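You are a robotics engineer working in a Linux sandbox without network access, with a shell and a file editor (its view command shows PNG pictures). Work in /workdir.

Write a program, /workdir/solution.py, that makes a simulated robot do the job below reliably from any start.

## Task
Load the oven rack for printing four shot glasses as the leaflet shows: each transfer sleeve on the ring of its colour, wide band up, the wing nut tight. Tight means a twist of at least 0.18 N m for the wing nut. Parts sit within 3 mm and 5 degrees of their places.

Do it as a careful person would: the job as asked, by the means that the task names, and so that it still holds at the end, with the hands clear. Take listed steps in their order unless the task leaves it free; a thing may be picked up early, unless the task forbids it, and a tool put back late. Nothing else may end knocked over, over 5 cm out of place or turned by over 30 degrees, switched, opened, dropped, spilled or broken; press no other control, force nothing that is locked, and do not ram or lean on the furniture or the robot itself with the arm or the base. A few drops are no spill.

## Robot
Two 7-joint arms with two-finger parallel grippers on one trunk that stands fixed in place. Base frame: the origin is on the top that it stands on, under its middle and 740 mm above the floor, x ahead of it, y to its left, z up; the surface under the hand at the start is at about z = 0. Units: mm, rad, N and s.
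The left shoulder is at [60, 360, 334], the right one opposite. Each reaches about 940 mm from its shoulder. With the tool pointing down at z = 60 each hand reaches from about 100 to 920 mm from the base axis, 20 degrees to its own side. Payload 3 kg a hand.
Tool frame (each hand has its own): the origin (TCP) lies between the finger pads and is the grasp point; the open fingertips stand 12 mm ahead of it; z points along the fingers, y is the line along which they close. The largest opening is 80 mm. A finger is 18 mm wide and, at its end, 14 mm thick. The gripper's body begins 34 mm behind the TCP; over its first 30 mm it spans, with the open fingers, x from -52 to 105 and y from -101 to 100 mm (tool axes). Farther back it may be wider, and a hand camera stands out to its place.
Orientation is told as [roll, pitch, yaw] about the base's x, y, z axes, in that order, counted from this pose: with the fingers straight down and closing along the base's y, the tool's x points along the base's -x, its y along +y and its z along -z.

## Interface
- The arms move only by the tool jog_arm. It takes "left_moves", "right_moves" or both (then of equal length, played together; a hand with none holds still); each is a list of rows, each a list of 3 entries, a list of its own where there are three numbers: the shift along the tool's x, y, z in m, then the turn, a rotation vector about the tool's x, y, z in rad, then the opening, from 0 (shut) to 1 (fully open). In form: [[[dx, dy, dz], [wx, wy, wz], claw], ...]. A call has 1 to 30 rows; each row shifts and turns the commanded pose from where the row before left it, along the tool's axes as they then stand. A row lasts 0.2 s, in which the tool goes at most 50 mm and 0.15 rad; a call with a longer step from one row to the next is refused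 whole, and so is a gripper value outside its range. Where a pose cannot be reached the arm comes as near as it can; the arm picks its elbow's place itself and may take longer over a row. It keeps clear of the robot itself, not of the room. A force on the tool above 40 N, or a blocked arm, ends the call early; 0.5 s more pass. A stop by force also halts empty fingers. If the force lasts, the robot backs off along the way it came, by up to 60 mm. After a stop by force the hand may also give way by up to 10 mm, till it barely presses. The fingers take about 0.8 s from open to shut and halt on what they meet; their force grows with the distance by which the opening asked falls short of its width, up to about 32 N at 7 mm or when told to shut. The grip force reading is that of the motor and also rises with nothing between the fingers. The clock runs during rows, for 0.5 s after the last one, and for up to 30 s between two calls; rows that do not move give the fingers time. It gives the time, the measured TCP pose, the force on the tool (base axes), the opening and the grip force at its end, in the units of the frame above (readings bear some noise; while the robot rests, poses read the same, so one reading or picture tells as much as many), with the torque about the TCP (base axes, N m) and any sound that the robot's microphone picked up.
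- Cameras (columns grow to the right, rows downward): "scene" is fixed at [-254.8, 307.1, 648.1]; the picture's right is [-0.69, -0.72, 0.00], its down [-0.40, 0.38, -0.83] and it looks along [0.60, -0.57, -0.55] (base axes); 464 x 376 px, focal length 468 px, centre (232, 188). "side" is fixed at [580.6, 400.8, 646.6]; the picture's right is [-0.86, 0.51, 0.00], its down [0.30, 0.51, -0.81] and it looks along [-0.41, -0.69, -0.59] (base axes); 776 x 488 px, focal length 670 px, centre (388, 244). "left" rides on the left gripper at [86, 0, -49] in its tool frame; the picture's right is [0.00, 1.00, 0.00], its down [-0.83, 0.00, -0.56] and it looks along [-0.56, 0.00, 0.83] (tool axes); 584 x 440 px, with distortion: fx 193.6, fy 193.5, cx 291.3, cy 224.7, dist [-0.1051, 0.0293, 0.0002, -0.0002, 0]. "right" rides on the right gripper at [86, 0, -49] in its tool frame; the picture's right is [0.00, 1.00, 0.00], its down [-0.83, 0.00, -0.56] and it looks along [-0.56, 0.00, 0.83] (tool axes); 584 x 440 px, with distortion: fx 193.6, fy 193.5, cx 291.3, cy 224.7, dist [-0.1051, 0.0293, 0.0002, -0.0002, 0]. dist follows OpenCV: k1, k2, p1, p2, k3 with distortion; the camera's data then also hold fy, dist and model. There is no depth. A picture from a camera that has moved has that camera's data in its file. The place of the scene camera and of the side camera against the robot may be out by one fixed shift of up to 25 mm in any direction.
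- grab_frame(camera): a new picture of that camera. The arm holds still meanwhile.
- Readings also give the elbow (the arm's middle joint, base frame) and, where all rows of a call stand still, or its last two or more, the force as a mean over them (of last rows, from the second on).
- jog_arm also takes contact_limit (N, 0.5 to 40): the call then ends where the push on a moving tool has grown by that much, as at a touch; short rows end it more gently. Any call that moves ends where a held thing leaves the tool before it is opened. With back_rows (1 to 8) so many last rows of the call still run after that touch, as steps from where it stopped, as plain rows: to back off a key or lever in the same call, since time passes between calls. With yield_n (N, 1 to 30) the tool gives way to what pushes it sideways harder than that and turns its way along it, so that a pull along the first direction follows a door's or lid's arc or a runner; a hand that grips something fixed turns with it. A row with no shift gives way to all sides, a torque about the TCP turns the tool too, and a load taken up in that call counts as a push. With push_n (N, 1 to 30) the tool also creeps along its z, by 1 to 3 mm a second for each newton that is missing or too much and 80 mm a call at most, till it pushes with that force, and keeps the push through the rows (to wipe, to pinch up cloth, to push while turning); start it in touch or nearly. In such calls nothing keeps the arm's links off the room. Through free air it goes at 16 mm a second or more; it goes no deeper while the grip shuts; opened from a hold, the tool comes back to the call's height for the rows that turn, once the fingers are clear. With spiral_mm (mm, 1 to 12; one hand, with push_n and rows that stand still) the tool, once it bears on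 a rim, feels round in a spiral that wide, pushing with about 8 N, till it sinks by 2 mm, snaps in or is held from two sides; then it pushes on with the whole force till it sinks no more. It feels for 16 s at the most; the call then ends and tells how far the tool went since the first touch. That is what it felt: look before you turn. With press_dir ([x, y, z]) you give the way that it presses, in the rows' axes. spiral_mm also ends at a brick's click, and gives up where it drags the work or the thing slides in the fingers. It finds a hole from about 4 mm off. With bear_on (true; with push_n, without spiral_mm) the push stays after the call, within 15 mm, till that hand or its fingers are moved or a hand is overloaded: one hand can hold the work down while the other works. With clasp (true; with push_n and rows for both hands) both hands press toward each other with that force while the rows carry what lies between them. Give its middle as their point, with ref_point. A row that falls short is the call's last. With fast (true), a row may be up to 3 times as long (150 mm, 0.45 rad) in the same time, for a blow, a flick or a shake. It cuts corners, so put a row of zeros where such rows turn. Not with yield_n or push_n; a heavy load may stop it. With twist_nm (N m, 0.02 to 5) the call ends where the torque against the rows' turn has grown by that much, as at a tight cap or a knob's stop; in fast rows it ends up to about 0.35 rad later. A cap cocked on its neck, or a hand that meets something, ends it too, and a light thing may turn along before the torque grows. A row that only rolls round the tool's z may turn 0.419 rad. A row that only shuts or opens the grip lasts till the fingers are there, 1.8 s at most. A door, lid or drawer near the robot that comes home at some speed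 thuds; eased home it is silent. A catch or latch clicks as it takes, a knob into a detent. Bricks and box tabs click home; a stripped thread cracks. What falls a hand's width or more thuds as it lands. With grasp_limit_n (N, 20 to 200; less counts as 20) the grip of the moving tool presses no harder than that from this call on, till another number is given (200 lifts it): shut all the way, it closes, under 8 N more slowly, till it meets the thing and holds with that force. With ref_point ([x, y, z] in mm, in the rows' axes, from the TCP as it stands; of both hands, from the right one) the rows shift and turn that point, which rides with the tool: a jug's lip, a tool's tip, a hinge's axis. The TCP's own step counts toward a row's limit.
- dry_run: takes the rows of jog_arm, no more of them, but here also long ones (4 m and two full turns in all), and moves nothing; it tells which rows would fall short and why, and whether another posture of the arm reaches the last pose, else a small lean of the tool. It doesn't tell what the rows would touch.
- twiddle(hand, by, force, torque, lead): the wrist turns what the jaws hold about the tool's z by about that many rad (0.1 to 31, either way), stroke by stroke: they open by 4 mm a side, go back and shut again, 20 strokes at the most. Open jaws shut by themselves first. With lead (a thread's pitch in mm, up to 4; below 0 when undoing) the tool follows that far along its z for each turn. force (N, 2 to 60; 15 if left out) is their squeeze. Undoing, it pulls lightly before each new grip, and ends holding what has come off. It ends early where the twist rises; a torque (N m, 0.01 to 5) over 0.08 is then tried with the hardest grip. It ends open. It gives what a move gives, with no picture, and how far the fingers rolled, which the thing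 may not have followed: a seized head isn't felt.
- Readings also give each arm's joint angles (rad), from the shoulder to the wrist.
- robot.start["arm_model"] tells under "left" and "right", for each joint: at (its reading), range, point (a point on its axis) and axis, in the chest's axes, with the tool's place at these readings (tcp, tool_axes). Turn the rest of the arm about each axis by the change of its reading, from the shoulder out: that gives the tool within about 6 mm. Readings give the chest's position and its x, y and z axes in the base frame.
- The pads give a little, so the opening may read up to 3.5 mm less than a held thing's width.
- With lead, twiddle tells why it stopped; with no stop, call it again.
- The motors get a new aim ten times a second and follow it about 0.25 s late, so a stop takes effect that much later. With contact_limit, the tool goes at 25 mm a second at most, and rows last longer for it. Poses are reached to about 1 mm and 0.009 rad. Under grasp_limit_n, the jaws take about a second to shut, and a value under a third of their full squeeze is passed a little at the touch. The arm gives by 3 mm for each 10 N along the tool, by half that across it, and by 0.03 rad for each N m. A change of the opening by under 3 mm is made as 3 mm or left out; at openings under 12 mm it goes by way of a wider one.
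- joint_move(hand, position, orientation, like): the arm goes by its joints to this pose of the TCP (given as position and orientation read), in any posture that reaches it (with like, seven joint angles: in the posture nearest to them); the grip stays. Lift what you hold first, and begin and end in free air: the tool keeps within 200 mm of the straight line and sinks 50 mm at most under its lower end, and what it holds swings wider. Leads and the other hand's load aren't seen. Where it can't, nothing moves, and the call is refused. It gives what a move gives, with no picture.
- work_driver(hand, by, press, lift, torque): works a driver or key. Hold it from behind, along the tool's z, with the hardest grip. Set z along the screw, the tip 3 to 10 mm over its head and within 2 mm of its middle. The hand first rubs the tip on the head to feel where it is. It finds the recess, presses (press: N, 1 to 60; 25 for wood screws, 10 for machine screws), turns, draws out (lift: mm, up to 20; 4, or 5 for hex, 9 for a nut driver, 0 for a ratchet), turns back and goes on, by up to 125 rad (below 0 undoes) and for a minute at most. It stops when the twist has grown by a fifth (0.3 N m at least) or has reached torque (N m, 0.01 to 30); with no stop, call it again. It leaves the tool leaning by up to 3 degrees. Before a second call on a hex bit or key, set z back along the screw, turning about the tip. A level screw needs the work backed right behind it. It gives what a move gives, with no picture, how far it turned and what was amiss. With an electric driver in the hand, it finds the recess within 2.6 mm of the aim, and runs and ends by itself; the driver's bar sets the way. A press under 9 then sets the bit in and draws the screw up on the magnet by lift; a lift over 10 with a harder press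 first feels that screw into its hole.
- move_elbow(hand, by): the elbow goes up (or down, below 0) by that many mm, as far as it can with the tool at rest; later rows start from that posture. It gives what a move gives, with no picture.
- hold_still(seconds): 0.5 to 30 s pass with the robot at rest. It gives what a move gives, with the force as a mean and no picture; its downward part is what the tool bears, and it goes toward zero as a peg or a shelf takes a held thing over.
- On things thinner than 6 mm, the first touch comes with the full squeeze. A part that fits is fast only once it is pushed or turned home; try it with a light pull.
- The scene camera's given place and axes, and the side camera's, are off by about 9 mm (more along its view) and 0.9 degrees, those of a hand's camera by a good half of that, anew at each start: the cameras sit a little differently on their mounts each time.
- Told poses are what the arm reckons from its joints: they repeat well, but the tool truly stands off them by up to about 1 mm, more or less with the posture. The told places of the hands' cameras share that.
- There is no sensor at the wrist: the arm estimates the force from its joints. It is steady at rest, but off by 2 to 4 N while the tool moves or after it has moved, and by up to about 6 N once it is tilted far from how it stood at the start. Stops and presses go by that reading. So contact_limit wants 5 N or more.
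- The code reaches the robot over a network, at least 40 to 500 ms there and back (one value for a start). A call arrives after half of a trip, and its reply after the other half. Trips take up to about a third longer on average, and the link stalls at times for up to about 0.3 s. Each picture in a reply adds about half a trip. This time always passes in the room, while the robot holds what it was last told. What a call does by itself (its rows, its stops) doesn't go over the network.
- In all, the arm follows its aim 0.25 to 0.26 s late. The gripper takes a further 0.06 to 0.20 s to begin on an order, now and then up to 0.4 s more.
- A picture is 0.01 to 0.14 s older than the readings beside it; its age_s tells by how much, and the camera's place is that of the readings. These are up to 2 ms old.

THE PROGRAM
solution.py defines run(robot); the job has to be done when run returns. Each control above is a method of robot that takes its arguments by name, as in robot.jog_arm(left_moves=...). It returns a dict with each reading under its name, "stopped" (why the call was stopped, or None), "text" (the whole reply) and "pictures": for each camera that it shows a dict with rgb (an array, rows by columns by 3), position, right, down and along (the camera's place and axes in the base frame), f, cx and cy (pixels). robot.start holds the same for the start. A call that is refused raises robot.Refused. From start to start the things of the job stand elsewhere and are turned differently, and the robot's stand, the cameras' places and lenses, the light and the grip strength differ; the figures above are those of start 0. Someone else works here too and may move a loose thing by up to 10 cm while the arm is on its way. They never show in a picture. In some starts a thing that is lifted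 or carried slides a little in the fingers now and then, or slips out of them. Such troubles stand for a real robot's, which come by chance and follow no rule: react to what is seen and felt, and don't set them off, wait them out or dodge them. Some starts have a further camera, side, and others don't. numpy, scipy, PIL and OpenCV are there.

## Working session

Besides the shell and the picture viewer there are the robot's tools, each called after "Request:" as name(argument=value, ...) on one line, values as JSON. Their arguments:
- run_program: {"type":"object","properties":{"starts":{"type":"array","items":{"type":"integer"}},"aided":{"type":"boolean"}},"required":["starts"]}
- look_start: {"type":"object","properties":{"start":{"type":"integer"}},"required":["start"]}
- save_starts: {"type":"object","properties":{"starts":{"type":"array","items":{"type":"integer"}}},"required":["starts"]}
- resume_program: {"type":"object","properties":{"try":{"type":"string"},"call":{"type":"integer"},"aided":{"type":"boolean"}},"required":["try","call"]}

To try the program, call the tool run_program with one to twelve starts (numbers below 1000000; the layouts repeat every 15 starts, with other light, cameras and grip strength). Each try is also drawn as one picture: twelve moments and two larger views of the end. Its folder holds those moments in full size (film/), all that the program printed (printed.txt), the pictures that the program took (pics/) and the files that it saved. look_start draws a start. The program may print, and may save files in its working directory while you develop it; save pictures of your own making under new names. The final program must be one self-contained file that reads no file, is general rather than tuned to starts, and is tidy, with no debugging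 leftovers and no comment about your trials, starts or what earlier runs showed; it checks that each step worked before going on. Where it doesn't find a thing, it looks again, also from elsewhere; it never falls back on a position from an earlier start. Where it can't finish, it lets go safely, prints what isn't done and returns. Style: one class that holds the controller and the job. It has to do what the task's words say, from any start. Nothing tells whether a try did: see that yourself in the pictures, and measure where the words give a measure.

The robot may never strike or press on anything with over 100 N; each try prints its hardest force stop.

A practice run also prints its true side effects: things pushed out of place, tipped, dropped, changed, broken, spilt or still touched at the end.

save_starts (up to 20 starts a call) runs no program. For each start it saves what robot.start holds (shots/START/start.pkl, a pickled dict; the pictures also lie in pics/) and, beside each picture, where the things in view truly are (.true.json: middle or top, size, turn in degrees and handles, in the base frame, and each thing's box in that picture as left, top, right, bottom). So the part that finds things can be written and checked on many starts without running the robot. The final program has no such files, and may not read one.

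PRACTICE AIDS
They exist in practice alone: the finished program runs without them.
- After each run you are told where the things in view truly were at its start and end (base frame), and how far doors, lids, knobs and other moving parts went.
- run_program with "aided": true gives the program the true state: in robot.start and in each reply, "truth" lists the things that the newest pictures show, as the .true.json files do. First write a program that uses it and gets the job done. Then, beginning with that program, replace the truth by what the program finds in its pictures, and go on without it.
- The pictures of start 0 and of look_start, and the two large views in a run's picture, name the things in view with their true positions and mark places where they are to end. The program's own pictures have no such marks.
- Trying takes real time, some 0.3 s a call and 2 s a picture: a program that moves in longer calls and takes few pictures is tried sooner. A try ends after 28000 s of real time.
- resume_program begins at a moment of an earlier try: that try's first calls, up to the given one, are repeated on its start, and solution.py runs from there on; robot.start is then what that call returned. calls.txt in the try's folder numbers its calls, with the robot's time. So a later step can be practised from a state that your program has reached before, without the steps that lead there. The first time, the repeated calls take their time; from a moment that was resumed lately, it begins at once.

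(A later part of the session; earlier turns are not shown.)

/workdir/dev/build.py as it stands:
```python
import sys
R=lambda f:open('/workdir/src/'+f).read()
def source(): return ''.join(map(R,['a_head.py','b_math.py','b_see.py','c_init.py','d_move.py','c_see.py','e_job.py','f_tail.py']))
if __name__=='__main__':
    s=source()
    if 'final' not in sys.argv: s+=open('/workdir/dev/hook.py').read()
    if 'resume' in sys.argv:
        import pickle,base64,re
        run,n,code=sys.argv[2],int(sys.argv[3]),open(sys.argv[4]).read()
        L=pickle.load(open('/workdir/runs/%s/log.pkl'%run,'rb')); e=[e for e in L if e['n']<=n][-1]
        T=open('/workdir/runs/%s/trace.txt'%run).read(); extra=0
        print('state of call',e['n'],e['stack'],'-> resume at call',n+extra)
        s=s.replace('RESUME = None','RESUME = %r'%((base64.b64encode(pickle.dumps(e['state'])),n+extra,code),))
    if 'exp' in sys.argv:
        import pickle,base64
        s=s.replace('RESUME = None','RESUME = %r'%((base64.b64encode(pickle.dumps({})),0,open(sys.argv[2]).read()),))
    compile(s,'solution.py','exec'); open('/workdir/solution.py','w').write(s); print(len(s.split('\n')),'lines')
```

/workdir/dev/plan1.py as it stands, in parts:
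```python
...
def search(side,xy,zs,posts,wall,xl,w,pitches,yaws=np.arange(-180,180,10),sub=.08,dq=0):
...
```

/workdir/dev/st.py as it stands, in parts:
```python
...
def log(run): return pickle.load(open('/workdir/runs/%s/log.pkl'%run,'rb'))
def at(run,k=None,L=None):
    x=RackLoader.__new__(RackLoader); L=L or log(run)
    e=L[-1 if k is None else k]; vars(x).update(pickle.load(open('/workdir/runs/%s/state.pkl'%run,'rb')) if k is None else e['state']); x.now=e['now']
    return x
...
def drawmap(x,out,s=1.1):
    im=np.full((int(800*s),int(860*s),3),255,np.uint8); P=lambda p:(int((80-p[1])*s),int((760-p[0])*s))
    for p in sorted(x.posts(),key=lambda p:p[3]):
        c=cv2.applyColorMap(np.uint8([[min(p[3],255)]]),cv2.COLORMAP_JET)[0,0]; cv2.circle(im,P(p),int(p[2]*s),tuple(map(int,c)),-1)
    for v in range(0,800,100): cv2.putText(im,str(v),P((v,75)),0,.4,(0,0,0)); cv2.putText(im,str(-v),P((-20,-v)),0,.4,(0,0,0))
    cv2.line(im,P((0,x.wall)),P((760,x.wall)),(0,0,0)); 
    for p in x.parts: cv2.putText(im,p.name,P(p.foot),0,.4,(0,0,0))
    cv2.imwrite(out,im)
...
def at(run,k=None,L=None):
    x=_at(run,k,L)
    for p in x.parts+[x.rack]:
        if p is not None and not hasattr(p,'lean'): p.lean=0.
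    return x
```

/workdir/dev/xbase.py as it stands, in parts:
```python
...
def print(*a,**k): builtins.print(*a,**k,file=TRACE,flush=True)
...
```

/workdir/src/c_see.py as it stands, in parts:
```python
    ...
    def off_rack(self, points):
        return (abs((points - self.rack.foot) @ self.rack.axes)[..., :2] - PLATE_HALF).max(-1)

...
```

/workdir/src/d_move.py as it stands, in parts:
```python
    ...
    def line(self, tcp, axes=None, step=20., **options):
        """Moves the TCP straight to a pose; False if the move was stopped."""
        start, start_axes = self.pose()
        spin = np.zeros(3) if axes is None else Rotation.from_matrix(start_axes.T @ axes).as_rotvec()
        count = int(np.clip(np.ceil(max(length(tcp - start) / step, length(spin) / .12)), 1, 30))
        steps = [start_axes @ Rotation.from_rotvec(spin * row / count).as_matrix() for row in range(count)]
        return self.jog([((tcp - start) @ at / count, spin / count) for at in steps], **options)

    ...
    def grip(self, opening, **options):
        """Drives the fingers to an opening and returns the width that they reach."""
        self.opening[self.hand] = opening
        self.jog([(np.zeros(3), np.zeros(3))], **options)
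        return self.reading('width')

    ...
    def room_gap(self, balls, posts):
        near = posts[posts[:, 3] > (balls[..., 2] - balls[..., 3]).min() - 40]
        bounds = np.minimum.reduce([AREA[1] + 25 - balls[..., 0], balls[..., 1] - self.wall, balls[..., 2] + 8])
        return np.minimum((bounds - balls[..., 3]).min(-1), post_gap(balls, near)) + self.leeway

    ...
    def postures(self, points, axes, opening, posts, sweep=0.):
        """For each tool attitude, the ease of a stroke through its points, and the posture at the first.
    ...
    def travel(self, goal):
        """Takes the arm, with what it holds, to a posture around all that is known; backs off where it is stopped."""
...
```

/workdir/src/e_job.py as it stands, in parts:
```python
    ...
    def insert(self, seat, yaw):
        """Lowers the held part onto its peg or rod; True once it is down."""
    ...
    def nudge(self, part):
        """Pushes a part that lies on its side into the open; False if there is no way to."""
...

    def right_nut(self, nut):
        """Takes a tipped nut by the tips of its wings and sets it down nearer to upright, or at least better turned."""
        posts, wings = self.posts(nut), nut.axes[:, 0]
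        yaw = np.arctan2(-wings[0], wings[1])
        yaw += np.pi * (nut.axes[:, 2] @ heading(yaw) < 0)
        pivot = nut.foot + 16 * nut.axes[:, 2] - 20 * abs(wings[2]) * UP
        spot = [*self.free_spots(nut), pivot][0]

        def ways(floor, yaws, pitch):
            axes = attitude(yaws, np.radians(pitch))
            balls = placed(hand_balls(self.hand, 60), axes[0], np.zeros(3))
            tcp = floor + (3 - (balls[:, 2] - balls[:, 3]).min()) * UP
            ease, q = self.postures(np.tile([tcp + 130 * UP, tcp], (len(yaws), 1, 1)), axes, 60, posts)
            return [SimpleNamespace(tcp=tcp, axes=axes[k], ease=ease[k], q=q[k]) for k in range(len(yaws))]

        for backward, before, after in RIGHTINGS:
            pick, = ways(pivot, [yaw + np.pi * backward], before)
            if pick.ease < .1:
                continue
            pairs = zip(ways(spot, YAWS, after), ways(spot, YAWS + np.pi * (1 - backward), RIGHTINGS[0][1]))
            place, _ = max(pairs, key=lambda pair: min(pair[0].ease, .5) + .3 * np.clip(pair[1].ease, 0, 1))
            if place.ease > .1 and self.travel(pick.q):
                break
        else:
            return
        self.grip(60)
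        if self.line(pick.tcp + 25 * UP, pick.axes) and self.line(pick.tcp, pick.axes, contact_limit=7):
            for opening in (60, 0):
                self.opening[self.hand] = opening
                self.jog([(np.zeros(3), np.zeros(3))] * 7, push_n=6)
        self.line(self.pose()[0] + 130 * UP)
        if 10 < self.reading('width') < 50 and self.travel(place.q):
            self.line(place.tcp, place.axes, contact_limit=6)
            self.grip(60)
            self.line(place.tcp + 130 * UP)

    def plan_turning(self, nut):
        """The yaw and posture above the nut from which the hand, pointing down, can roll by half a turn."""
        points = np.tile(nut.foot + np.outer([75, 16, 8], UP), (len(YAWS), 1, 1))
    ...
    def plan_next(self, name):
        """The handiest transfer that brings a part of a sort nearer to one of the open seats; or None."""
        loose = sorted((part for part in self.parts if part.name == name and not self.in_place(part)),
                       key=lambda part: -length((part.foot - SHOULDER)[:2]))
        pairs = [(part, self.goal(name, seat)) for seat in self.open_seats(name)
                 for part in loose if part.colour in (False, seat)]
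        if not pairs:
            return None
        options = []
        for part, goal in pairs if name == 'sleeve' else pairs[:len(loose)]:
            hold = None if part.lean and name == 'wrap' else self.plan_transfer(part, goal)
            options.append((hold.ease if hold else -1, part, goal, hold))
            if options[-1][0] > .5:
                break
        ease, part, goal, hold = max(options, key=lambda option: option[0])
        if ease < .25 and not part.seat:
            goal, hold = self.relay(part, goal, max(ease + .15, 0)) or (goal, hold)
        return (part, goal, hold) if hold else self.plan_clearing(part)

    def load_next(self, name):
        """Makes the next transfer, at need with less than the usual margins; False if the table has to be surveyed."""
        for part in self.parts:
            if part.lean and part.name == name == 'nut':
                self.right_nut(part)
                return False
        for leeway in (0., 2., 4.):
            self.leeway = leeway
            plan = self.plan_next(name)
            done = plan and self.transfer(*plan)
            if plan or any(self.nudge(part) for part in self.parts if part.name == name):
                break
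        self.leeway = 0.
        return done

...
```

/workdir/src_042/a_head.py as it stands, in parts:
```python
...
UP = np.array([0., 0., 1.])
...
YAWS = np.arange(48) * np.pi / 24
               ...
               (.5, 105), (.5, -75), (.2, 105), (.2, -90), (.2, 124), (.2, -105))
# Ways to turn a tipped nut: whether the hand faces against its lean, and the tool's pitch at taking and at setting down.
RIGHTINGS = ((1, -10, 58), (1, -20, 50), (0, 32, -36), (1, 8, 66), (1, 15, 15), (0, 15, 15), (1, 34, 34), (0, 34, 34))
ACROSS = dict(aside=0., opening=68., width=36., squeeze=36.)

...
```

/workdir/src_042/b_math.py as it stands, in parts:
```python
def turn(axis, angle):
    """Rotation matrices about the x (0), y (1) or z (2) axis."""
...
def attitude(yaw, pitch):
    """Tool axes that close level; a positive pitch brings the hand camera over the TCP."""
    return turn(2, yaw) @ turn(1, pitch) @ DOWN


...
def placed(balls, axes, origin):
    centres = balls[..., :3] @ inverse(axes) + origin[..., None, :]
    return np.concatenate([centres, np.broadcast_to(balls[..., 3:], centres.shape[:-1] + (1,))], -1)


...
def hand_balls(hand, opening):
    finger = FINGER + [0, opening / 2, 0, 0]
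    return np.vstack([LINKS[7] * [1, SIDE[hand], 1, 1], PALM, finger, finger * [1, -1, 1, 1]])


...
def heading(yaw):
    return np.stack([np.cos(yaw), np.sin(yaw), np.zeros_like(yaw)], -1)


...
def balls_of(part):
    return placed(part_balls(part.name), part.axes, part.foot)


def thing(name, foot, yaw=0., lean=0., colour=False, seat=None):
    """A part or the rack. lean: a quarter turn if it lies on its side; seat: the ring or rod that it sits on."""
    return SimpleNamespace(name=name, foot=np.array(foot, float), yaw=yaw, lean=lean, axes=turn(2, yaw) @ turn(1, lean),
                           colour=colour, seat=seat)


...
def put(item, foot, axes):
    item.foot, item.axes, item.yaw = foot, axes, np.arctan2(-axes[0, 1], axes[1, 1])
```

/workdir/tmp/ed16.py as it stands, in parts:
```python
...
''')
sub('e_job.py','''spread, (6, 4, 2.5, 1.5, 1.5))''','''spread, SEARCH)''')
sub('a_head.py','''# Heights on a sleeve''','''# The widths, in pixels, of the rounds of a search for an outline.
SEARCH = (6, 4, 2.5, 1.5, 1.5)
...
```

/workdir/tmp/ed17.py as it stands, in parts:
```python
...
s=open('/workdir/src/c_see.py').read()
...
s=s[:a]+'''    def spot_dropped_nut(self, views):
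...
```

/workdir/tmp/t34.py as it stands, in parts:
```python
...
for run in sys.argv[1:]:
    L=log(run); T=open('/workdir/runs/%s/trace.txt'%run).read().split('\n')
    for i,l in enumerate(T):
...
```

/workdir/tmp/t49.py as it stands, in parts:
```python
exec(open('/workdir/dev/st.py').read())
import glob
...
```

View /workdir/runs/047_start167/film.png

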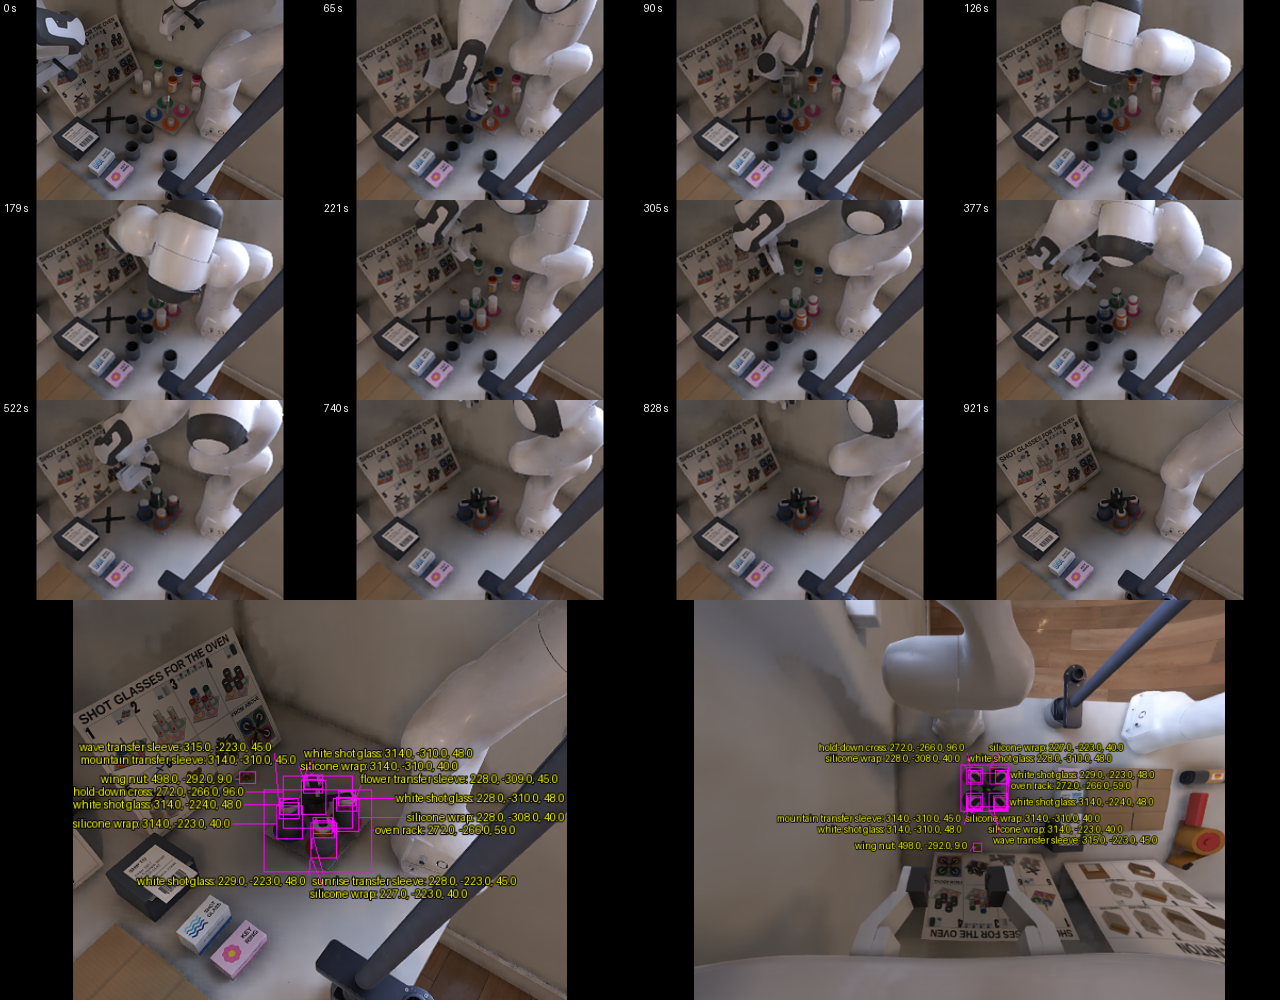

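```bash
cd /workdir; cat > tmp/t70.py <<'E'
exec(open('/workdir/dev/st.py').read())
x=at('047_start167')
x.hand='right'
drawmap(x,'/workdir/tmp/m167.png')
nut=[p for p in x.parts if p.name=='nut'][0]
print(nut.foot,nut.axes,nut.lean)
posts, wings = x.posts(nut), nut.axes[:, 0]
yaw = np.arctan2(-wings[0], wings[1]); yaw += np.pi * (nut.axes[:, 2] @ heading(yaw) < 0)
pivot = nut.foot + 16 * nut.axes[:, 2] - 20 * abs(wings[2]) * UP
print(np.degrees(yaw),pivot)
def ways(floor, yaws, pitch):
    axes = attitude(yaws, np.radians(pitch))
    balls = placed(hand_balls(x.hand, 60), axes[0], np.zeros(3))
    tcp = floor + (3 - (balls[:, 2] - balls[:, 3]).min()) * UP
    ease, q = x.postures(np.tile([tcp + 130 * UP, tcp], (len(yaws), 1, 1)), axes, 60, posts)
    return ease, x.room_gap(placed(hand_balls(x.hand,60),axes,tcp[None].repeat(len(yaws),0)),posts)
for b in (0,1):
  for p in (-50,-40,-30,-20,-10,0,10,20,34,45,60):
    print(b,p,ways(pivot,[yaw+np.pi*b],p))
L=log('047_start167')
for k in (-4,-3,-2,-1): 
    cv2.imwrite('/workdir/tmp/v167_%d.png'%-k,L[k]['picture']['rgb'][...,::-1])
E
python tmp/t70.py
```

```text
[ 505.36 -299.61   10.79] [[-0.71  0.16 -0.69]
 [-0.63  0.31  0.72]
 [ 0.33  0.94 -0.12]] 1.6884637185867277
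131.45798992935013 [ 494.36 -288.15    2.35]
0 -50 (array([-1.]), array([-45.16]))
0 -40 (array([-1.]), array([-38.07]))
0 -30 (array([-1.]), array([-42.56]))
0 -20 (array([-1.]), array([-33.42]))
0 -10 (array([-1.]), array([-30.9]))
0 0 (array([-1.]), array([-26.78]))
0 10 (array([-1.]), array([-20.4]))
0 20 (array([-1.]), array([-13.]))
0 34 (array([-1.]), array([-9.38]))
0 45 (array([-1.]), array([-10.62]))
0 60 (array([-1.]), array([-9.23]))
1 -50 (array([-1.]), array([-1.95]))
1 -40 (array([-1.]), array([-10.08]))
1 -30 (array([-1.]), array([-10.71]))
1 -20 (array([-1.]), array([-13.]))
1 -10 (array([-1.]), array([-20.4]))
1 0 (array([-1.]), array([-26.26]))
1 10 (array([-1.]), array([-30.9]))
1 20 (array([-1.]), array([-32.44]))
1 34 (array([-1.]), array([-37.68]))
1 45 (array([-1.]), array([-41.49]))
1 60 (array([-1.]), array([-52.52]))
```

View /workdir/tmp/m167.png

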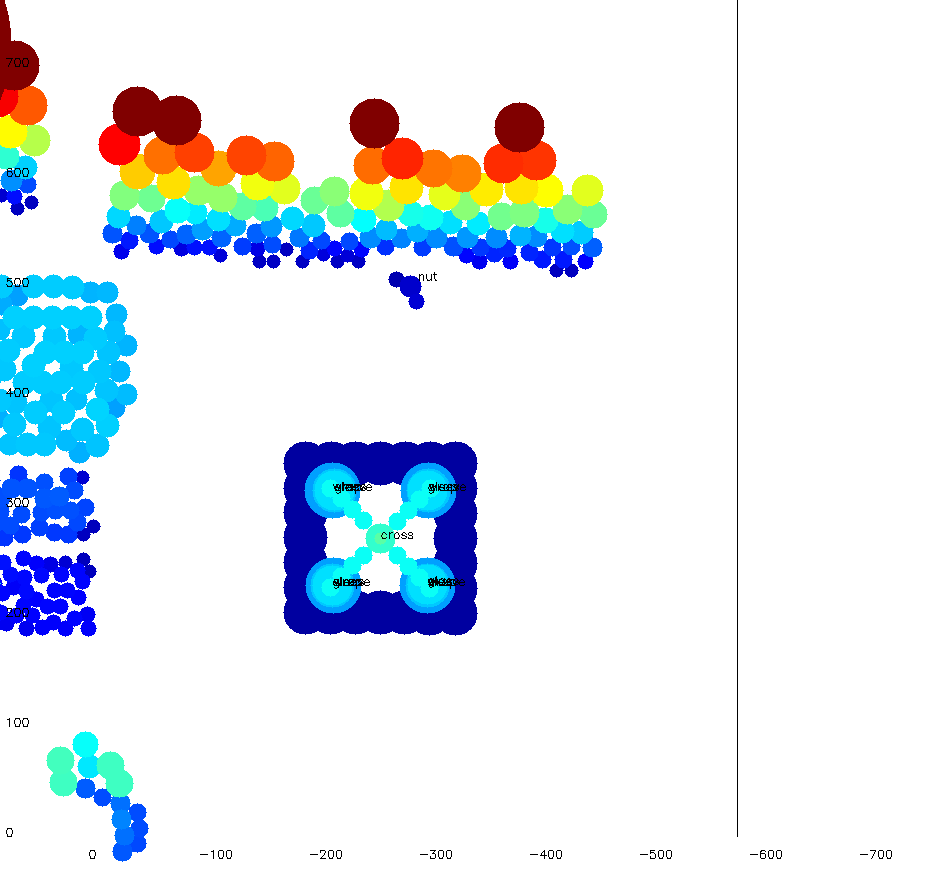

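```bash
cd /workdir; grep -n -i "nut\|BRASS" src/b_see.py; sed -n 1,75p src/b_see.py; ls tmp | tail -100 | tr '\n' ' '; grep -l "right_nut" runs/*/trace.txt
```

```text
72:BRASS = np.vstack([circle(6.6, 12, count=12), [(side * x, 0, z) for side in (-1, 1) for x, z in
81:    'nut': shape([np.vstack([circle(9, 0), circle(9, 12.2)]), slab(WING, (0, 1.8, 0)), slab(WING, (0, 1.8, 0)) * (-1, 1, 1)],


def project(view, points):
    """The pixels of points; those behind the camera land far outside the picture."""
    local = (points - view.eye) @ view.axes
    depth = np.maximum(local[..., 2], .01)
    x, y = local[..., 0] / depth, local[..., 1] / depth
    k1, k2, p1, p2, k3 = view.dist
    square = np.minimum(x * x + y * y, 4.5)
    gain = 1 + square * (k1 + square * (k2 + square * k3)) + 2 * (p1 * y.clip(-3, 3) + p2 * x.clip(-3, 3))
    flat = np.stack([x * gain + p2 * square, y * gain + p1 * square], -1)
    return (flat * view.focal + view.centre).clip(-9e3, 9e3)


def sample(image, pixels):
    """The image's values at pixels; zero outside it."""
    grid = pixels.reshape(-1, pixels.shape[-2], 2).astype(np.float32)
    return cv2.remap(image, grid, None, cv2.INTER_LINEAR).reshape(pixels.shape[:-1] + image.shape[2:])


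def shadowed(eye, points, balls):
    """Which points lie behind one of the balls."""
    rays, centres = points - eye, balls[:, :3] - eye
    far = length(rays)[..., None]
    along = np.minimum(rays / far @ centres.T, far)
    return (((centres ** 2).sum(1) - along * (2 * rays / far @ centres.T - along) < balls[:, 3] ** 2) & (along > 0)).any(-1)


def chroma(rgb):
    shade = np.log(rgb + 8)
    return shade[..., [0, 2]] - shade[..., 1:2]


def likeness(tint, name):
    """How near chroma values come to a named colour: 0 to 1."""
    own = np.array(TINTS[name], np.float32)
    along = tint @ own / length(own)
    aside = tint[..., 0] * own[1] / length(own) - tint[..., 1] * own[0] / length(own)
    return np.clip(along / length(own) / .4 - .5, 0, 1) * np.exp(-(aside / (.28 * np.maximum(along, .05))) ** 2 / 2)


def edge_field(rgb, floor):
    """Edge strength (0 to 1) with the doubled angle of its normal, as two channels."""
    shade = np.log(rgb + 20)
    dx, dy = (cv2.Sobel(shade, cv2.CV_32F, axis, 1 - axis, scale=1 / 8) for axis in (0, 1))
    tensor = cv2.GaussianBlur(np.dstack([(dx * dx - dy * dy).sum(2), 2 * (dx * dy).sum(2), (dx * dx + dy * dy).sum(2)]),
                              (0, 0), .8)
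    return tensor[..., :2] / (tensor[..., 2:] + floor ** 2)


def circle(radius, z, centre=(0, 0), count=48):
    return heading(np.arange(count) * 2 * np.pi / count) * radius + (*centre, z)


def slab(corners, normal):
    return np.vstack([np.add(corners, normal), np.subtract(corners, normal)]).astype(float)


def shape(solids, rims=(), bore=None):
    """solids: convex point sets; rims: closed lines on top; bore: the upper and lower rim of a tube."""
    return SimpleNamespace(solids=solids, rims=list(rims), bore=bore)


def tube(inner, outer, height):
    return shape([np.vstack([circle(outer, 0), circle(outer, height)])], [circle(outer, height)],
                 (circle(inner, height), circle(inner, 0)))


BAR = [(x * reach, y * half, 1.5) for reach, half in ((66, 9), (69.5, 7.5), (71, 4)) for x in (-1, 1) for y in (-1, 1)]
WING = [(x, 0, z) for x, z in ((8, 1), (14.8, 5.9), (17.6, 8.7), (19.7, 12.4), (20.7, 16.2), (20.2, 19.5), (18.5, 21.6),
                              (15.9, 22), (12.9, 20.7), (10, 17.9), (7.9, 14.3), (6.9, 10.4))]
BRASS = np.vstack([circle(6.6, 12, count=12), [(side * x, 0, z) for side in (-1, 1) for x, z in
                                               ((11, 8), (11, 15), (14, 10), (14, 18), (17, 12), (17, 19), (18.5, 16))]])
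ROUND = ('glass', 'sleeve', 'wrap')
SHAPES = {
f1.txt f2.txt glides.pkl held.pkl leaf.png m.png m167.png m2.png m_right.png m_scene.png m_side.png map.png n.png o.png o_new.txt o_old.txt p1.py p2.py p3.py p4.py p5.py pairs.pkl swings.pkl t.py t1.py t10.py t11.py t12.py t13.py t14.py t15.py t16.py t17.py t18.py t19.py t2.py t20.py t21.py t22.py t23.py t24.py t25.py t26.py t27.py t28.py t29.py t3.py t30.py t31.py t32.py t33.py t34.py t35.py t36.py t37.py t38.py t39.py t4.py t40.py t41.py t42.py t43.py t44.py t45.py t46.py t47.py t48.py t49.py t5.py t50.py t51.py t52.py t53.py t54.py t55.py t56.py t57.py t58.py t59.py t6.py t60.py t61.py t62.py t63.py t64.py t65.py t66.py t67.py t68.py t69.py t7.py t70.py t8.py t9.py v.png v167_1.png v167_2.png v167_3.png v167_4.png x0.npy runs/039_start0/trace.txt
runs/039_start1/trace.txt
runs/039_start3/trace.txt
runs/039_start4/trace.txt
runs/039_start6/trace.txt
runs/039_start7/trace.txt
runs/039_start8/trace.txt
runs/047_start167/trace.txt
```

```bash
cd /workdir; for r in runs/039_start*; do echo $r; grep -v "JM extra\|< refit\|joint r\|pic \[" $r/trace.txt | grep "right_nut\|TRUTH wing\|spot_dropped\|DROP\|END\|RESULT" | cut -c1-170 | head -24; done; tail -5 runs/039_start0/solution.py | cut -c1-100; grep -o "^RESUME = .*" runs/039_start0/solution.py | python -c "
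import sys; s=sys.stdin.read(); print(eval(s[9:])[2])"
```

```text
runs/039_start0
        TRUTH wing nut [407.0, -235.0, 163.0] yaw -11.0 tilt 0 [152.0, 174.0]
        TRUTH wing nut [455.0, -242.0, 9.0] yaw -177.0 tilt 90 [-7.0, 24.0]
  < spot_dropped_nut [11] = [<nut [ 454.96 -254.13    9.34] y85 tilt92.2 q2.08>] (36s)
  > right_nut <nut [ 454.89 -254.1     9.34] y85 tilt92.2 q2.08>
  < right_nut  = None (14s)
        TRUTH wing nut [176.0, -55.0, 11.0] yaw -141.0 tilt 0 [0.0, 22.0]
  < spot_dropped_nut [11] = [<nut [176.02 -55.52  -0.03] y41 tilt1.5 q2.26>] (31s)
        TRUTH wing nut [202.0, -26.0, 164.0] yaw -140.0 tilt 1 [153.0, 175.0]
        TRUTH wing nut [255.0, -265.0, 159.0] yaw -166.0 tilt 1 [148.0, 171.0]
        TRUTH wing nut [255.0, -265.0, 136.0] yaw -166.0 tilt 1 [125.0, 147.0]
        TRUTH wing nut [255.0, -265.0, 122.0] yaw -167.0 tilt 0 [111.0, 133.0]
END real 1072 s, robot 341 s, 169 calls, 53 pics
runs/039_start1
        TRUTH wing nut [439.0, -345.0, 162.0] yaw -4.0 tilt 1 [151.0, 173.0]
        TRUTH wing nut [402.0, -331.0, 9.0] yaw 169.0 tilt 90 [-7.0, 24.0]
  < spot_dropped_nut [11] = [<nut [ 399.74 -341.6     8.77] y-95 tilt91.8 q2.14>] (24s)
  > right_nut <nut [ 399.84 -341.6     8.77] y-95 tilt91.8 q2.14>
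  < right_nut  = None
  < spot_dropped_nut [11] = [<nut [ 400.18 -341.58    8.78] y-92 tilt92.7 q2.14>] (14s)
  > right_nut <nut [ 400.31 -341.6     8.78] y-91 tilt92.7 q2.14>
  < right_nut  = None
  < spot_dropped_nut [11] = [<nut [ 399.62 -341.36    8.13] y-99 tilt90.7 q2.14>] (13s)
  > right_nut <nut [ 399.98 -341.39    8.13] y-98 tilt90.7 q2.14>
  < right_nut  = None
  < spot_dropped_nut [11] = [<nut [ 400.22 -341.86    8.55] y-94 tilt92.0 q2.11>] (9s)
  > right_nut <nut [ 400.1  -341.84    8.55] y-94 tilt92.0 q2.11>
  < right_nut  = None
  < spot_dropped_nut [11] = [<nut [ 399.74 -341.84    8.51] y-93 tilt92.6 q2.15>] (25s)
  > right_nut <nut [ 399.86 -341.82    8.51] y-92 tilt92.6 q2.15>
  < right_nut  = None
  < spot_dropped_nut [11] = [<nut [ 399.7  -341.56    8.4 ] y-95 tilt91.9 q2.17>] (23s)
  > right_nut <nut [ 399.8  -341.58    8.4 ] y-95 tilt91.9 q2.17>
  < right_nut  = None
  < spot_dropped_nut [11] = [<nut [ 399.78 -341.74    8.35] y-95 tilt91.6 q2.17>] (24s)
  > right_nut <nut [ 399.73 -341.77    8.35] y-96 tilt91.6 q2.17>
  < right_nut  = None
END real 1060 s, robot 426 s, 189 calls, 89 pics
runs/039_start10
        TRUTH wing nut [510.0, -451.0, 11.0] yaw -28.0 tilt 0 [0.0, 22.0]
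  < spot_dropped_nut [11] = [<nut [ 509.81 -451.7    -0.53] y-29 tilt0.3 q1.93>] (24s)
        TRUTH wing nut [547.0, -450.0, 163.0] yaw -20.0 tilt 1 [152.0, 175.0]
        TRUTH wing nut [285.0, -386.0, 159.0] yaw 113.0 tilt 1 [148.0, 170.0]
        TRUTH wing nut [284.0, -385.0, 137.0] yaw 105.0 tilt 1 [126.0, 148.0]
        TRUTH wing nut [282.0, -383.0, 122.0] yaw 105.0 tilt 0 [111.0, 133.0]
END real 406 s, robot 188 s, 120 calls, 39 pics
runs/039_start3
        TRUTH wing nut [451.0, -332.0, 164.0] yaw -17.0 tilt 1 [153.0, 175.0]
        TRUTH wing nut [416.0, -304.0, 9.0] yaw 175.0 tilt 90 [-7.0, 24.0]
  < spot_dropped_nut [11] = [<nut [ 414.95 -315.58    9.14] y72 tilt93.5 q2.14>] (34s)
  > right_nut <nut [ 414.86 -315.59    9.14] y72 tilt93.5 q2.14>
  < right_nut  = None
  < spot_dropped_nut [11] = [<nut [ 414.32 -315.66    9.71] y77 tilt92.6 q2.12>] (25s)
  > right_nut <nut [ 414.26 -315.66    9.71] y77 tilt92.6 q2.12>
  < right_nut  = None
  < spot_dropped_nut [11] = [<nut [ 414.47 -315.41    8.82] y81 tilt91.0 q2.11>] (25s)
  > right_nut <nut [ 414.8  -315.38    8.82] y81 tilt91.0 q2.11>
  < right_nut  = None
  < spot_dropped_nut [11] = [<nut [ 414.66 -315.73    9.71] y76 tilt92.5 q2.10>] (21s)
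  > right_nut <nut [ 414.96 -315.79    9.71] y77 tilt92.5 q2.10>
  < right_nut  = None
  < spot_dropped_nut [11] = [<nut [ 414.48 -315.86    9.5 ] y75 tilt92.5 q2.10>] (31s)
  > right_nut <nut [ 414.54 -315.84    9.5 ] y75 tilt92.5 q2.10>
  < right_nut  = None
  < spot_dropped_nut [11] = [<nut [ 414.36 -315.51    9.02] y80 tilt91.3 q2.13>] (32s)
  > right_nut <nut [ 414.5  -315.53    9.02] y80 tilt91.3 q2.13>
  < right_nut  = None
  < spot_dropped_nut [11] = [<nut [ 414.96 -315.32    9.02] y79 tilt91.8 q2.11>] (25s)
  > right_nut <nut [ 414.87 -315.29    9.02] y79 tilt91.8 q2.11>
  < right_nut  = None
END real 1116 s, robot 394 s, 202 calls, 91 pics
runs/039_start4
        TRUTH wing nut [446.0, -321.0, 164.0] yaw -29.0 tilt 1 [153.0, 175.0]
        TRUTH wing nut [412.0, -301.0, 11.0] yaw 160.0 tilt 180 [0.0, 22.0]
  < spot_dropped_nut [11] = [<nut [ 412.07 -299.52   21.52] y-20 tilt179.0 q1.93>] (26s)
  > right_nut <nut [ 412.1  -299.53   21.52] y-20 tilt179.0 q1.93>
  < right_nut  = None
  < spot_dropped_nut [11] = [<nut [ 412.41 -299.43   21.31] y160 tilt179.2 q1.89>] (21s)
  > right_nut <nut [ 412.4  -299.44   21.31] y159 tilt179.2 q1.89>
  < right_nut  = None
  < spot_dropped_nut [11] = [<nut [ 412.49 -299.47   21.44] y160 tilt178.5 q1.90>] (26s)
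  > right_nut <nut [ 412.49 -299.47   21.44] y160 tilt178.5 q1.90>
  < right_nut  = None
  < spot_dropped_nut [11] = [<nut [ 413.07 -299.25   21.16] y159 tilt178.0 q1.88>] (26s)
  > right_nut <nut [ 413.08 -299.22   21.16] y160 tilt178.0 q1.88>
  < right_nut  = None
  < spot_dropped_nut [11] = [<nut [ 412.31 -299.69   21.18] y160 tilt178.8 q1.84>] (25s)
  > right_nut <nut [ 412.31 -299.71   21.18] y160 tilt178.8 q1.84>
  < right_nut  = None
  < spot_dropped_nut [11] = [<nut [ 412.3  -299.88   21.23] y-21 tilt178.6 q1.87>] (29s)
  > right_nut <nut [ 412.28 -299.89   21.23] y-21 tilt178.6 q1.87>
  < right_nut  = None
  < spot_dropped_nut [11] = [<nut [ 412.72 -299.64   20.85] y-21 tilt179.7 q1.94>] (25s)
  > right_nut <nut [ 412.7  -299.64   20.85] y-21 tilt179.7 q1.94>
  < right_nut  = None
END real 1125 s, robot 406 s, 203 calls, 91 pics
runs/039_start6
        TRUTH wing nut [444.0, -345.0, 163.0] yaw -22.0 tilt 1 [152.0, 174.0]
        TRUTH wing nut [416.0, -313.0, 9.0] yaw 164.0 tilt 90 [-7.0, 24.0]
  < spot_dropped_nut [11] = [<nut [ 413.47 -324.66    9.61] y-97 tilt92.8 q2.18>] (32s)
  > right_nut <nut [ 413.58 -324.67    9.61] y-96 tilt92.8 q2.18>
  < right_nut  = None (16s)
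        TRUTH wing nut [434.0, -337.0, 9.0] yaw -53.0 tilt 90 [-7.0, 24.0]
  < spot_dropped_nut [11] = [<nut [ 443.45 -329.2    10.33] y63 tilt98.3 q2.16>] (33s)
  > right_nut <nut [ 443.4  -329.13   10.33] y63 tilt98.3 q2.16>
  < right_nut  = None (16s)
        TRUTH wing nut [431.0, -297.0, 9.0] yaw 56.0 tilt 90 [-7.0, 24.0]
  < spot_dropped_nut [11] = [<nut [ 421.54 -291.37    9.65] y149 tilt91.0 q2.10>] (28s)
  > right_nut <nut [ 421.57 -291.27    9.65] y149 tilt91.0 q2.10>
  < right_nut  = None
  < spot_dropped_nut [11] = [<nut [ 421.82 -291.51    9.2 ] y149 tilt90.8 q2.10>] (26s)
  > right_nut <nut [ 421.97 -291.25    9.2 ] y149 tilt90.8 q2.10>
  < right_nut  = None
  < spot_dropped_nut [11] = [<nut [ 422.56 -290.76    9.24] y143 tilt89.9 q2.09>] (25s)
  > right_nut <nut [ 422.44 -290.99    9.24] y144 tilt89.9 q2.09>
  < right_nut  = None (12s)
        TRUTH wing nut [395.0, -262.0, 9.0] yaw -157.0 tilt 90 [-4.0, 22.0]
  < spot_dropped_nut [11] = [<nut [ 398.67 -272.43   10.26] y-56 tilt92.5 q2.16>] (29s)
  > right_nut <nut [ 398.99 -272.23   10.26] y-55 tilt92.5 q2.16>
  < right_nut  = None
  < spot_dropped_nut [11] = [<nut [ 399.37 -272.04    9.02] y-66 tilt90.3 q2.12>] (25s)
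runs/039_start7
        TRUTH wing nut [403.0, -228.0, 164.0] yaw -48.0 tilt 0 [153.0, 174.0]
        TRUTH wing nut [409.0, -212.0, 9.0] yaw 137.0 tilt 90 [-7.0, 24.0]
  < spot_dropped_nut [10] = [<nut [ 417.45 -204.79    7.31] y51 tilt90.4 q2.17>] (31s)
  > right_nut <nut [ 417.04 -204.65    7.31] y52 tilt90.4 q2.17>
  < right_nut  = None
  < spot_dropped_nut [11] = [<nut [ 417.34 -205.04    7.51] y46 tilt89.2 q2.16>] (19s)
  > right_nut <nut [ 417.19 -204.95    7.51] y46 tilt89.2 q2.16>
  < right_nut  = None
  < spot_dropped_nut [11] = [<nut [ 417.39 -204.36    8.01] y69 tilt95.2 q2.11>] (24s)
  > right_nut <nut [ 417.34 -204.35    8.01] y69 tilt95.2 q2.11>
  < right_nut  = None
  < spot_dropped_nut [10] = [<nut [ 412.17 -206.04   17.85] y121 tilt132.2 q2.15>] (21s)
  > right_nut <nut [ 411.93 -205.87   17.85] y122 tilt132.2 q2.15>
  < right_nut  = None
  < spot_dropped_nut [11] = [<nut [ 417.49 -204.96    7.29] y47 tilt89.7 q2.18>] (13s)
  > right_nut <nut [ 417.39 -204.76    7.29] y48 tilt89.7 q2.18>
  < right_nut  = None
  < spot_dropped_nut [10] = [<nut [ 411.55 -206.44   18.  ] y124 tilt135.0 q2.13>] (17s)
  > right_nut <nut [ 411.48 -206.4    18.  ] y124 tilt135.0 q2.13>
  < right_nut  = None
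  < spot_dropped_nut [10] = [<nut [ 413.82 -204.65   14.67] y121 tilt121.9 q2.15>] (23s)
  > right_nut <nut [ 413.87 -204.72   14.67] y121 tilt121.9 q2.15>
  < right_nut  = None
END real 1069 s, robot 425 s, 197 calls, 88 pics
runs/039_start8
        TRUTH wing nut [354.0, -341.0, 14.0] yaw 168.0 tilt 143 [-5.0, 33.0]
  < spot_dropped_nut [11] = [<nut [ 357.22 -335.2    23.63] y177 tilt145.5 q2.06>] (30s)
  > right_nut <nut [ 357.23 -335.19   23.63] y177 tilt145.5 q2.06>
  < right_nut  = None
  < spot_dropped_nut [11] = [<nut [ 359.22 -334.78   16.58] y166 tilt126.5 q1.99>] (30s)
  > right_nut <nut [ 359.23 -334.83   16.58] y166 tilt126.5 q1.99>
  < right_nut  = None
  < spot_dropped_nut [11] = [<nut [ 358.87 -334.39   17.3 ] y160 tilt124.7 q1.98>] (20s)
  > right_nut <nut [ 358.92 -334.42   17.3 ] y160 tilt124.7 q1.98>
  < right_nut  = None
  < spot_dropped_nut [11] = [<nut [ 358.91 -334.71   17.95] y152 tilt124.7 q1.96>] (15s)
  > right_nut <nut [ 358.97 -334.74   17.95] y151 tilt124.7 q1.96>
  < right_nut  = None
  < spot_dropped_nut [11] = [<nut [ 357.99 -334.8    21.68] y177 tilt139.9 q2.09>] (14s)
  > right_nut <nut [ 357.96 -334.76   21.68] y178 tilt139.9 q2.09>
  < right_nut  = None
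  < spot_dropped_nut [11] = [<nut [ 357.3  -334.82   22.26] y177 tilt144.6 q2.11>] (22s)
  > right_nut <nut [ 357.34 -334.84   22.26] y177 tilt144.6 q2.11>
  < right_nut  = None
  < spot_dropped_nut [11] = [<nut [ 359.25 -334.67   17.33] y169 tilt129.1 q1.97>] (33s)
  > right_nut <nut [ 359.34 -334.75   17.33] y169 tilt129.1 q1.97>
  < right_nut  = None
END real 1099 s, robot 440 s, 206 calls, 91 pics
        else: x.run()
    except Exception: say(traceback.format_exc()); raise
    finally:
        say('END real %.0f s, robot %.0f s, %d calls, %d pics' % (time.time() - t, x.now['t'], rec.n
        pickle.dump(rec.log, open('log.pkl', 'wb')); pickle.dump({a: b for a, b in vars(x).items() i
for hand in SIDE:
    x.hand = hand
    x.line(np.array([*x.pose()[0][:2], max(x.pose()[0][2], 380)]))
x.travel(PARKED); x.hand = 'right'; x.survey()
to = x.plan_rack_shift()
if to is not None: x.shift_rack(to)
part = next((p for p in x.parts if p.name == 'nut'), None)
hold = x.plan_transfer(part, thing('nut', part.foot, part.yaw))
if hold and x.fetch(part, hold):
    axes = attitude(hold.pick.yaw, hold.pitch - np.radians(25))
    x.line(part.foot + 130 * UP + (25, 0, 0), axes)
    x.grip(60); x.held = None
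try:
    x.load_all('nut'); say('STEP done')
except Unfinished as e: say('STEP UNFINISHED', e)
```

```bash
cd /workdir; cp -r src src_047; cat > tmp/p6.py <<'E'
import sys; sys.path.insert(0,'/workdir/dev'); from sub import sub
sub('a_head.py',
'''# Ways to turn a tipped nut: whether the hand faces against its lean, and the tool's pitch at taking and at setting down.
RIGHTINGS = ((1, -10, 58), (1, -20, 50), (0, 32, -36), (1, 8, 66), (1, 15, 15), (0, 15, 15), (1, 34, 34), (0, 34, 34))
''','''# Ways to turn a tipped nut, and to move one in any pose: the tool's yaw against the nut's lean, and its pitch at taking
# and at setting down, in degrees.
RIGHTINGS = [(180, -10, 58), (180, -20, 50), (0, 32, -36), (180, 8, 66)]
REMOVALS = [(skew + facing, pitch, pitch) for skew in (0, 15, -15, 90, 75, -75, 30, -30, 60, -60, 45, -45)
            for pitch in (15, 34, 0, 50, -20) for facing in (180, 0)]
''')
sub('e_job.py',
'''    def right_nut(self, nut):
        """Takes a tipped nut by the tips of its wings and sets it down nearer to upright, or at least better turned."""
''','''    def plan_rescue(self, nut):
        """The ways to take a dropped nut and to set it down in the open, nearer to upright if that can be; or None."""
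''',
'''        for backward, before, after in RIGHTINGS:
            pick, = ways(pivot, [yaw + np.pi * backward], before)
            if pick.ease < .1:
                continue
            pairs = zip(ways(spot, YAWS, after), ways(spot, YAWS + np.pi * (1 - backward), RIGHTINGS[0][1]))
            place, _ = max(pairs, key=lambda pair: min(pair[0].ease, .5) + .3 * np.clip(pair[1].ease, 0, 1))
            if place.ease > .1 and self.travel(pick.q):
                break
        else:
            return
        self.grip(60)
''','''        for skew, before, after in RIGHTINGS * bool(nut.lean) + REMOVALS:
            pick, = ways(pivot, [yaw + np.radians(skew)], before)
            if pick.ease < .1:
                continue
            pairs = zip(ways(spot, YAWS, after), ways(spot, YAWS + np.radians(RIGHTINGS[0][0] - skew), RIGHTINGS[0][1]))
            place, _ = max(pairs, key=lambda pair: min(pair[0].ease, .5) + .3 * np.clip(pair[1].ease, 0, 1))
            if place.ease > .1:
                return pick, place
        return None

    def rescue(self, nut):
        """Takes a dropped nut, by the tips of its wings if it can, and sets it down better; False if there is no way to."""
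        pick, place = self.plan_rescue(nut) or (None, None)
        if not (pick and self.travel(pick.q)):
            return False
        self.grip(60)
''',
'''            self.line(place.tcp + 130 * UP)

    def plan_turning''','''            self.line(place.tcp + 130 * UP)
        return True

    def plan_turning''',
'''        for part in self.parts:
            if part.lean and part.name == name == 'nut':
                self.right_nut(part)
                return False
        for leeway''','''        last_resort = self.rescue if name == 'nut' else self.nudge
        for leeway''',
'any(self.nudge(part) for part','any(last_resort(part) for part',
'''for part in loose if part.colour in (False, seat)]''','''for part in loose if part.colour in (False, seat) and not (part.lean and name == 'nut')]''')
E
python tmp/p6.py; sed -i "s/right_nut/rescue/" dev/hook.py
cat > tmp/t71.py <<'E'
exec(open('/workdir/dev/st.py').read())
import re,glob
rng=np.random.default_rng(int(sys.argv[1]))
for run in ['047_start%d'%s for s in range(158,170)][int(sys.argv[1])::2]:
    T=open('/workdir/runs/%s/trace.txt'%run).read()
    m=re.search(r'> fetch <nut \[(.*?)\]',T); home=np.array(m.group(1).split(),float)
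    L=log(run); k=[i for i,e in enumerate(L) if 'fetch' in e['stack'] and any(p.name=='nut' and not p.seat for p in e['state']['parts']) and sum(bool(p.seat) for p in e['state']['parts'])==13][0]
    x=at(run,k,L); del L
    out=[]
    for n in range(8):
        while True:
            p=home+(x.rack.foot-home)*rng.uniform(0,.4)+np.r_[rng.normal(0,45,2),0]; p[2]=0
            nut=thing('nut',p,rng.uniform(0,6.28),np.pi/2); put(nut,p+9*UP-10*nut.axes[:,2],nut.axes@turn(2,np.pi/2+.3))
            x.parts=[q for q in x.parts if q.name!='nut']
            if x.room_gap(balls_of(nut)+(0,0,9,0),x.posts())>0 and x.off_rack(p)>15: break
        x.parts.append(nut); t=time.time()
        for lee in (0,2,4):
            x.leeway=lee; r=x.plan_rescue(nut)
            if r: break
        x.leeway=0
        pit=lambda w: round(np.degrees(np.arccos(-w.axes[2,2])))
        out.append('%s:%s(%.0fs)'%(p[:2].round().astype(int), ('%d>%d%s'%(pit(r[0]),pit(r[1]),'L'*(lee//2))) if r else 'NONE off%.0f'%x.off_rack(p), time.time()-t))
    print(run,home[:2].round(),x.rack.foot[:2].round(),*out,flush=True)
E
python tmp/t71.py 0 > tmp/f1.txt & python tmp/t71.py 1 > tmp/f2.txt; wait; cat tmp/f1.txt tmp/f2.txt
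```

```text
047_start158 [ 412. -337.] [ 276. -371.] [ 384 -289]:15>15(0s) [ 472 -367]:15>15(0s) [ 383 -379]:10>58(0s) [ 385 -392]:34>34(0s) [ 429 -329]:34>34(0s) [ 380 -308]:34>34(0s) [ 449 -284]:10>58(0s) [ 467 -322]:15>15(0s)
047_start160 [ 467. -380.] [ 281. -381.] [ 432 -438]:32>36(1s) [ 465 -434]:15>15(0s) [ 434 -309]:15>15(1s) [ 407 -298]:32>36(1s) [ 439 -378]:32>36(0s) [ 400 -397]:34>34(0s) [ 443 -354]:15>15(0s) [ 474 -393]:15>15(0s)
047_start162 [ 428. -314.] [ 284. -391.] [ 427 -346]:34>34(0s) [ 410 -359]:10>58(0s) [ 394 -306]:10>58(0s) [ 413 -302]:8>66(0s) [ 411 -340]:34>34(0s) [ 464 -327]:8>66(0s) [ 459 -431]:10>58(0s) [ 439 -301]:10>58(0s)
047_start164 [ 419. -428.] [ 285. -390.] [ 359 -501]:20>20(0s) [ 448 -435]:15>15(0s) [ 411 -480]:10>58(0s) [ 407 -364]:34>34(0s) [ 392 -388]:32>36(0s) [ 425 -503]:32>36(0s) [ 394 -435]:34>34(0s) [ 370 -507]:20>50(0s)
047_start166 [ 438. -345.] [ 274. -393.] [ 399 -369]:10>58(0s) [ 398 -421]:10>58(0s) [ 412 -339]:32>36(0s) [ 453 -353]:20>20(0s) [ 433 -363]:8>66(0s) [ 405 -387]:20>50(0s) [ 479 -306]:10>58(0s) [ 457 -417]:50>50(0s)
047_start168 [ 451. -331.] [ 282. -384.] [ 343 -492]:10>58(0s) [ 395 -306]:10>58(0s) [ 404 -366]:10>58(0s) [ 404 -297]:50>50(0s) [ 437 -376]:15>15(0s) [ 403 -388]:34>34(0s) [ 486 -359]:34>34(0s) [ 366 -222]:10>58(0s)
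047_start159 [ 377. -330.] [ 265. -369.] [ 391 -323]:32>36(1s) [ 383 -359]:34>34(0s) [ 379 -237]:15>15(0s) [ 434 -313]:15>15(0s) [ 380 -328]:34>34(0s) [ 389 -374]:34>34(0s) [ 392 -325]:15>15(0s) [ 374 -407]:34>34(0s)
047_start161 [ 443. -449.] [ 293. -384.] [ 470 -476]:34>34(0s) [ 445 -401]:15>15(0s) [ 431 -401]:15>15(0s) [ 407 -497]:32>36(0s) [ 456 -443]:34>34(0s) [ 440 -479]:34>34(0s) [ 423 -474]:15>15(0s) [ 436 -428]:15>15(0s)
047_start163 [ 425. -393.] [ 284. -392.] [ 423 -440]:10>58(0s) [ 309 -504]:20>20(0s) [ 385 -409]:20>50(0s) [ 394 -401]:34>34(1s) [ 463 -395]:10>58(0s) [ 385 -489]:34>34(0s) [ 402 -304]:0>0(0s) [ 399 -396]:34>34(0s)
047_start165 [ 370. -243.] [ 255. -266.] [ 398 -297]:32>36(0s) [ 393 -369]:20>50(0s) [ 410 -238]:10>58(0s) [ 425 -158]:32>36(0s) [ 447 -271]:10>58(0s) [ 363 -280]:34>34(0s) [ 393 -288]:10>58(0s) [ 217 -112]:10>58(0s)
047_start167 [ 444. -304.] [ 271. -266.] [ 451 -299]:10>58(0s) [ 480 -324]:34>34(0s) [ 377 -314]:20>50(0s) [ 426 -264]:20>50(0s) [ 390 -270]:34>34(0s) [ 388 -305]:34>34(0s) [ 446 -317]:10>58(0s) [ 441 -258]:10>58(0s)
047_start169 [ 445. -321.] [ 284. -396.] [ 438 -352]:15>15(0s) [ 430 -370]:15>15(0s) [ 405 -287]:15>15(0s) [ 458 -385]:34>34(0s) [ 427 -268]:15>15(0s) [ 404 -317]:15>15(0s) [ 401 -290]:34>34(0s) [ 443 -321]:15>15(0s)
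```

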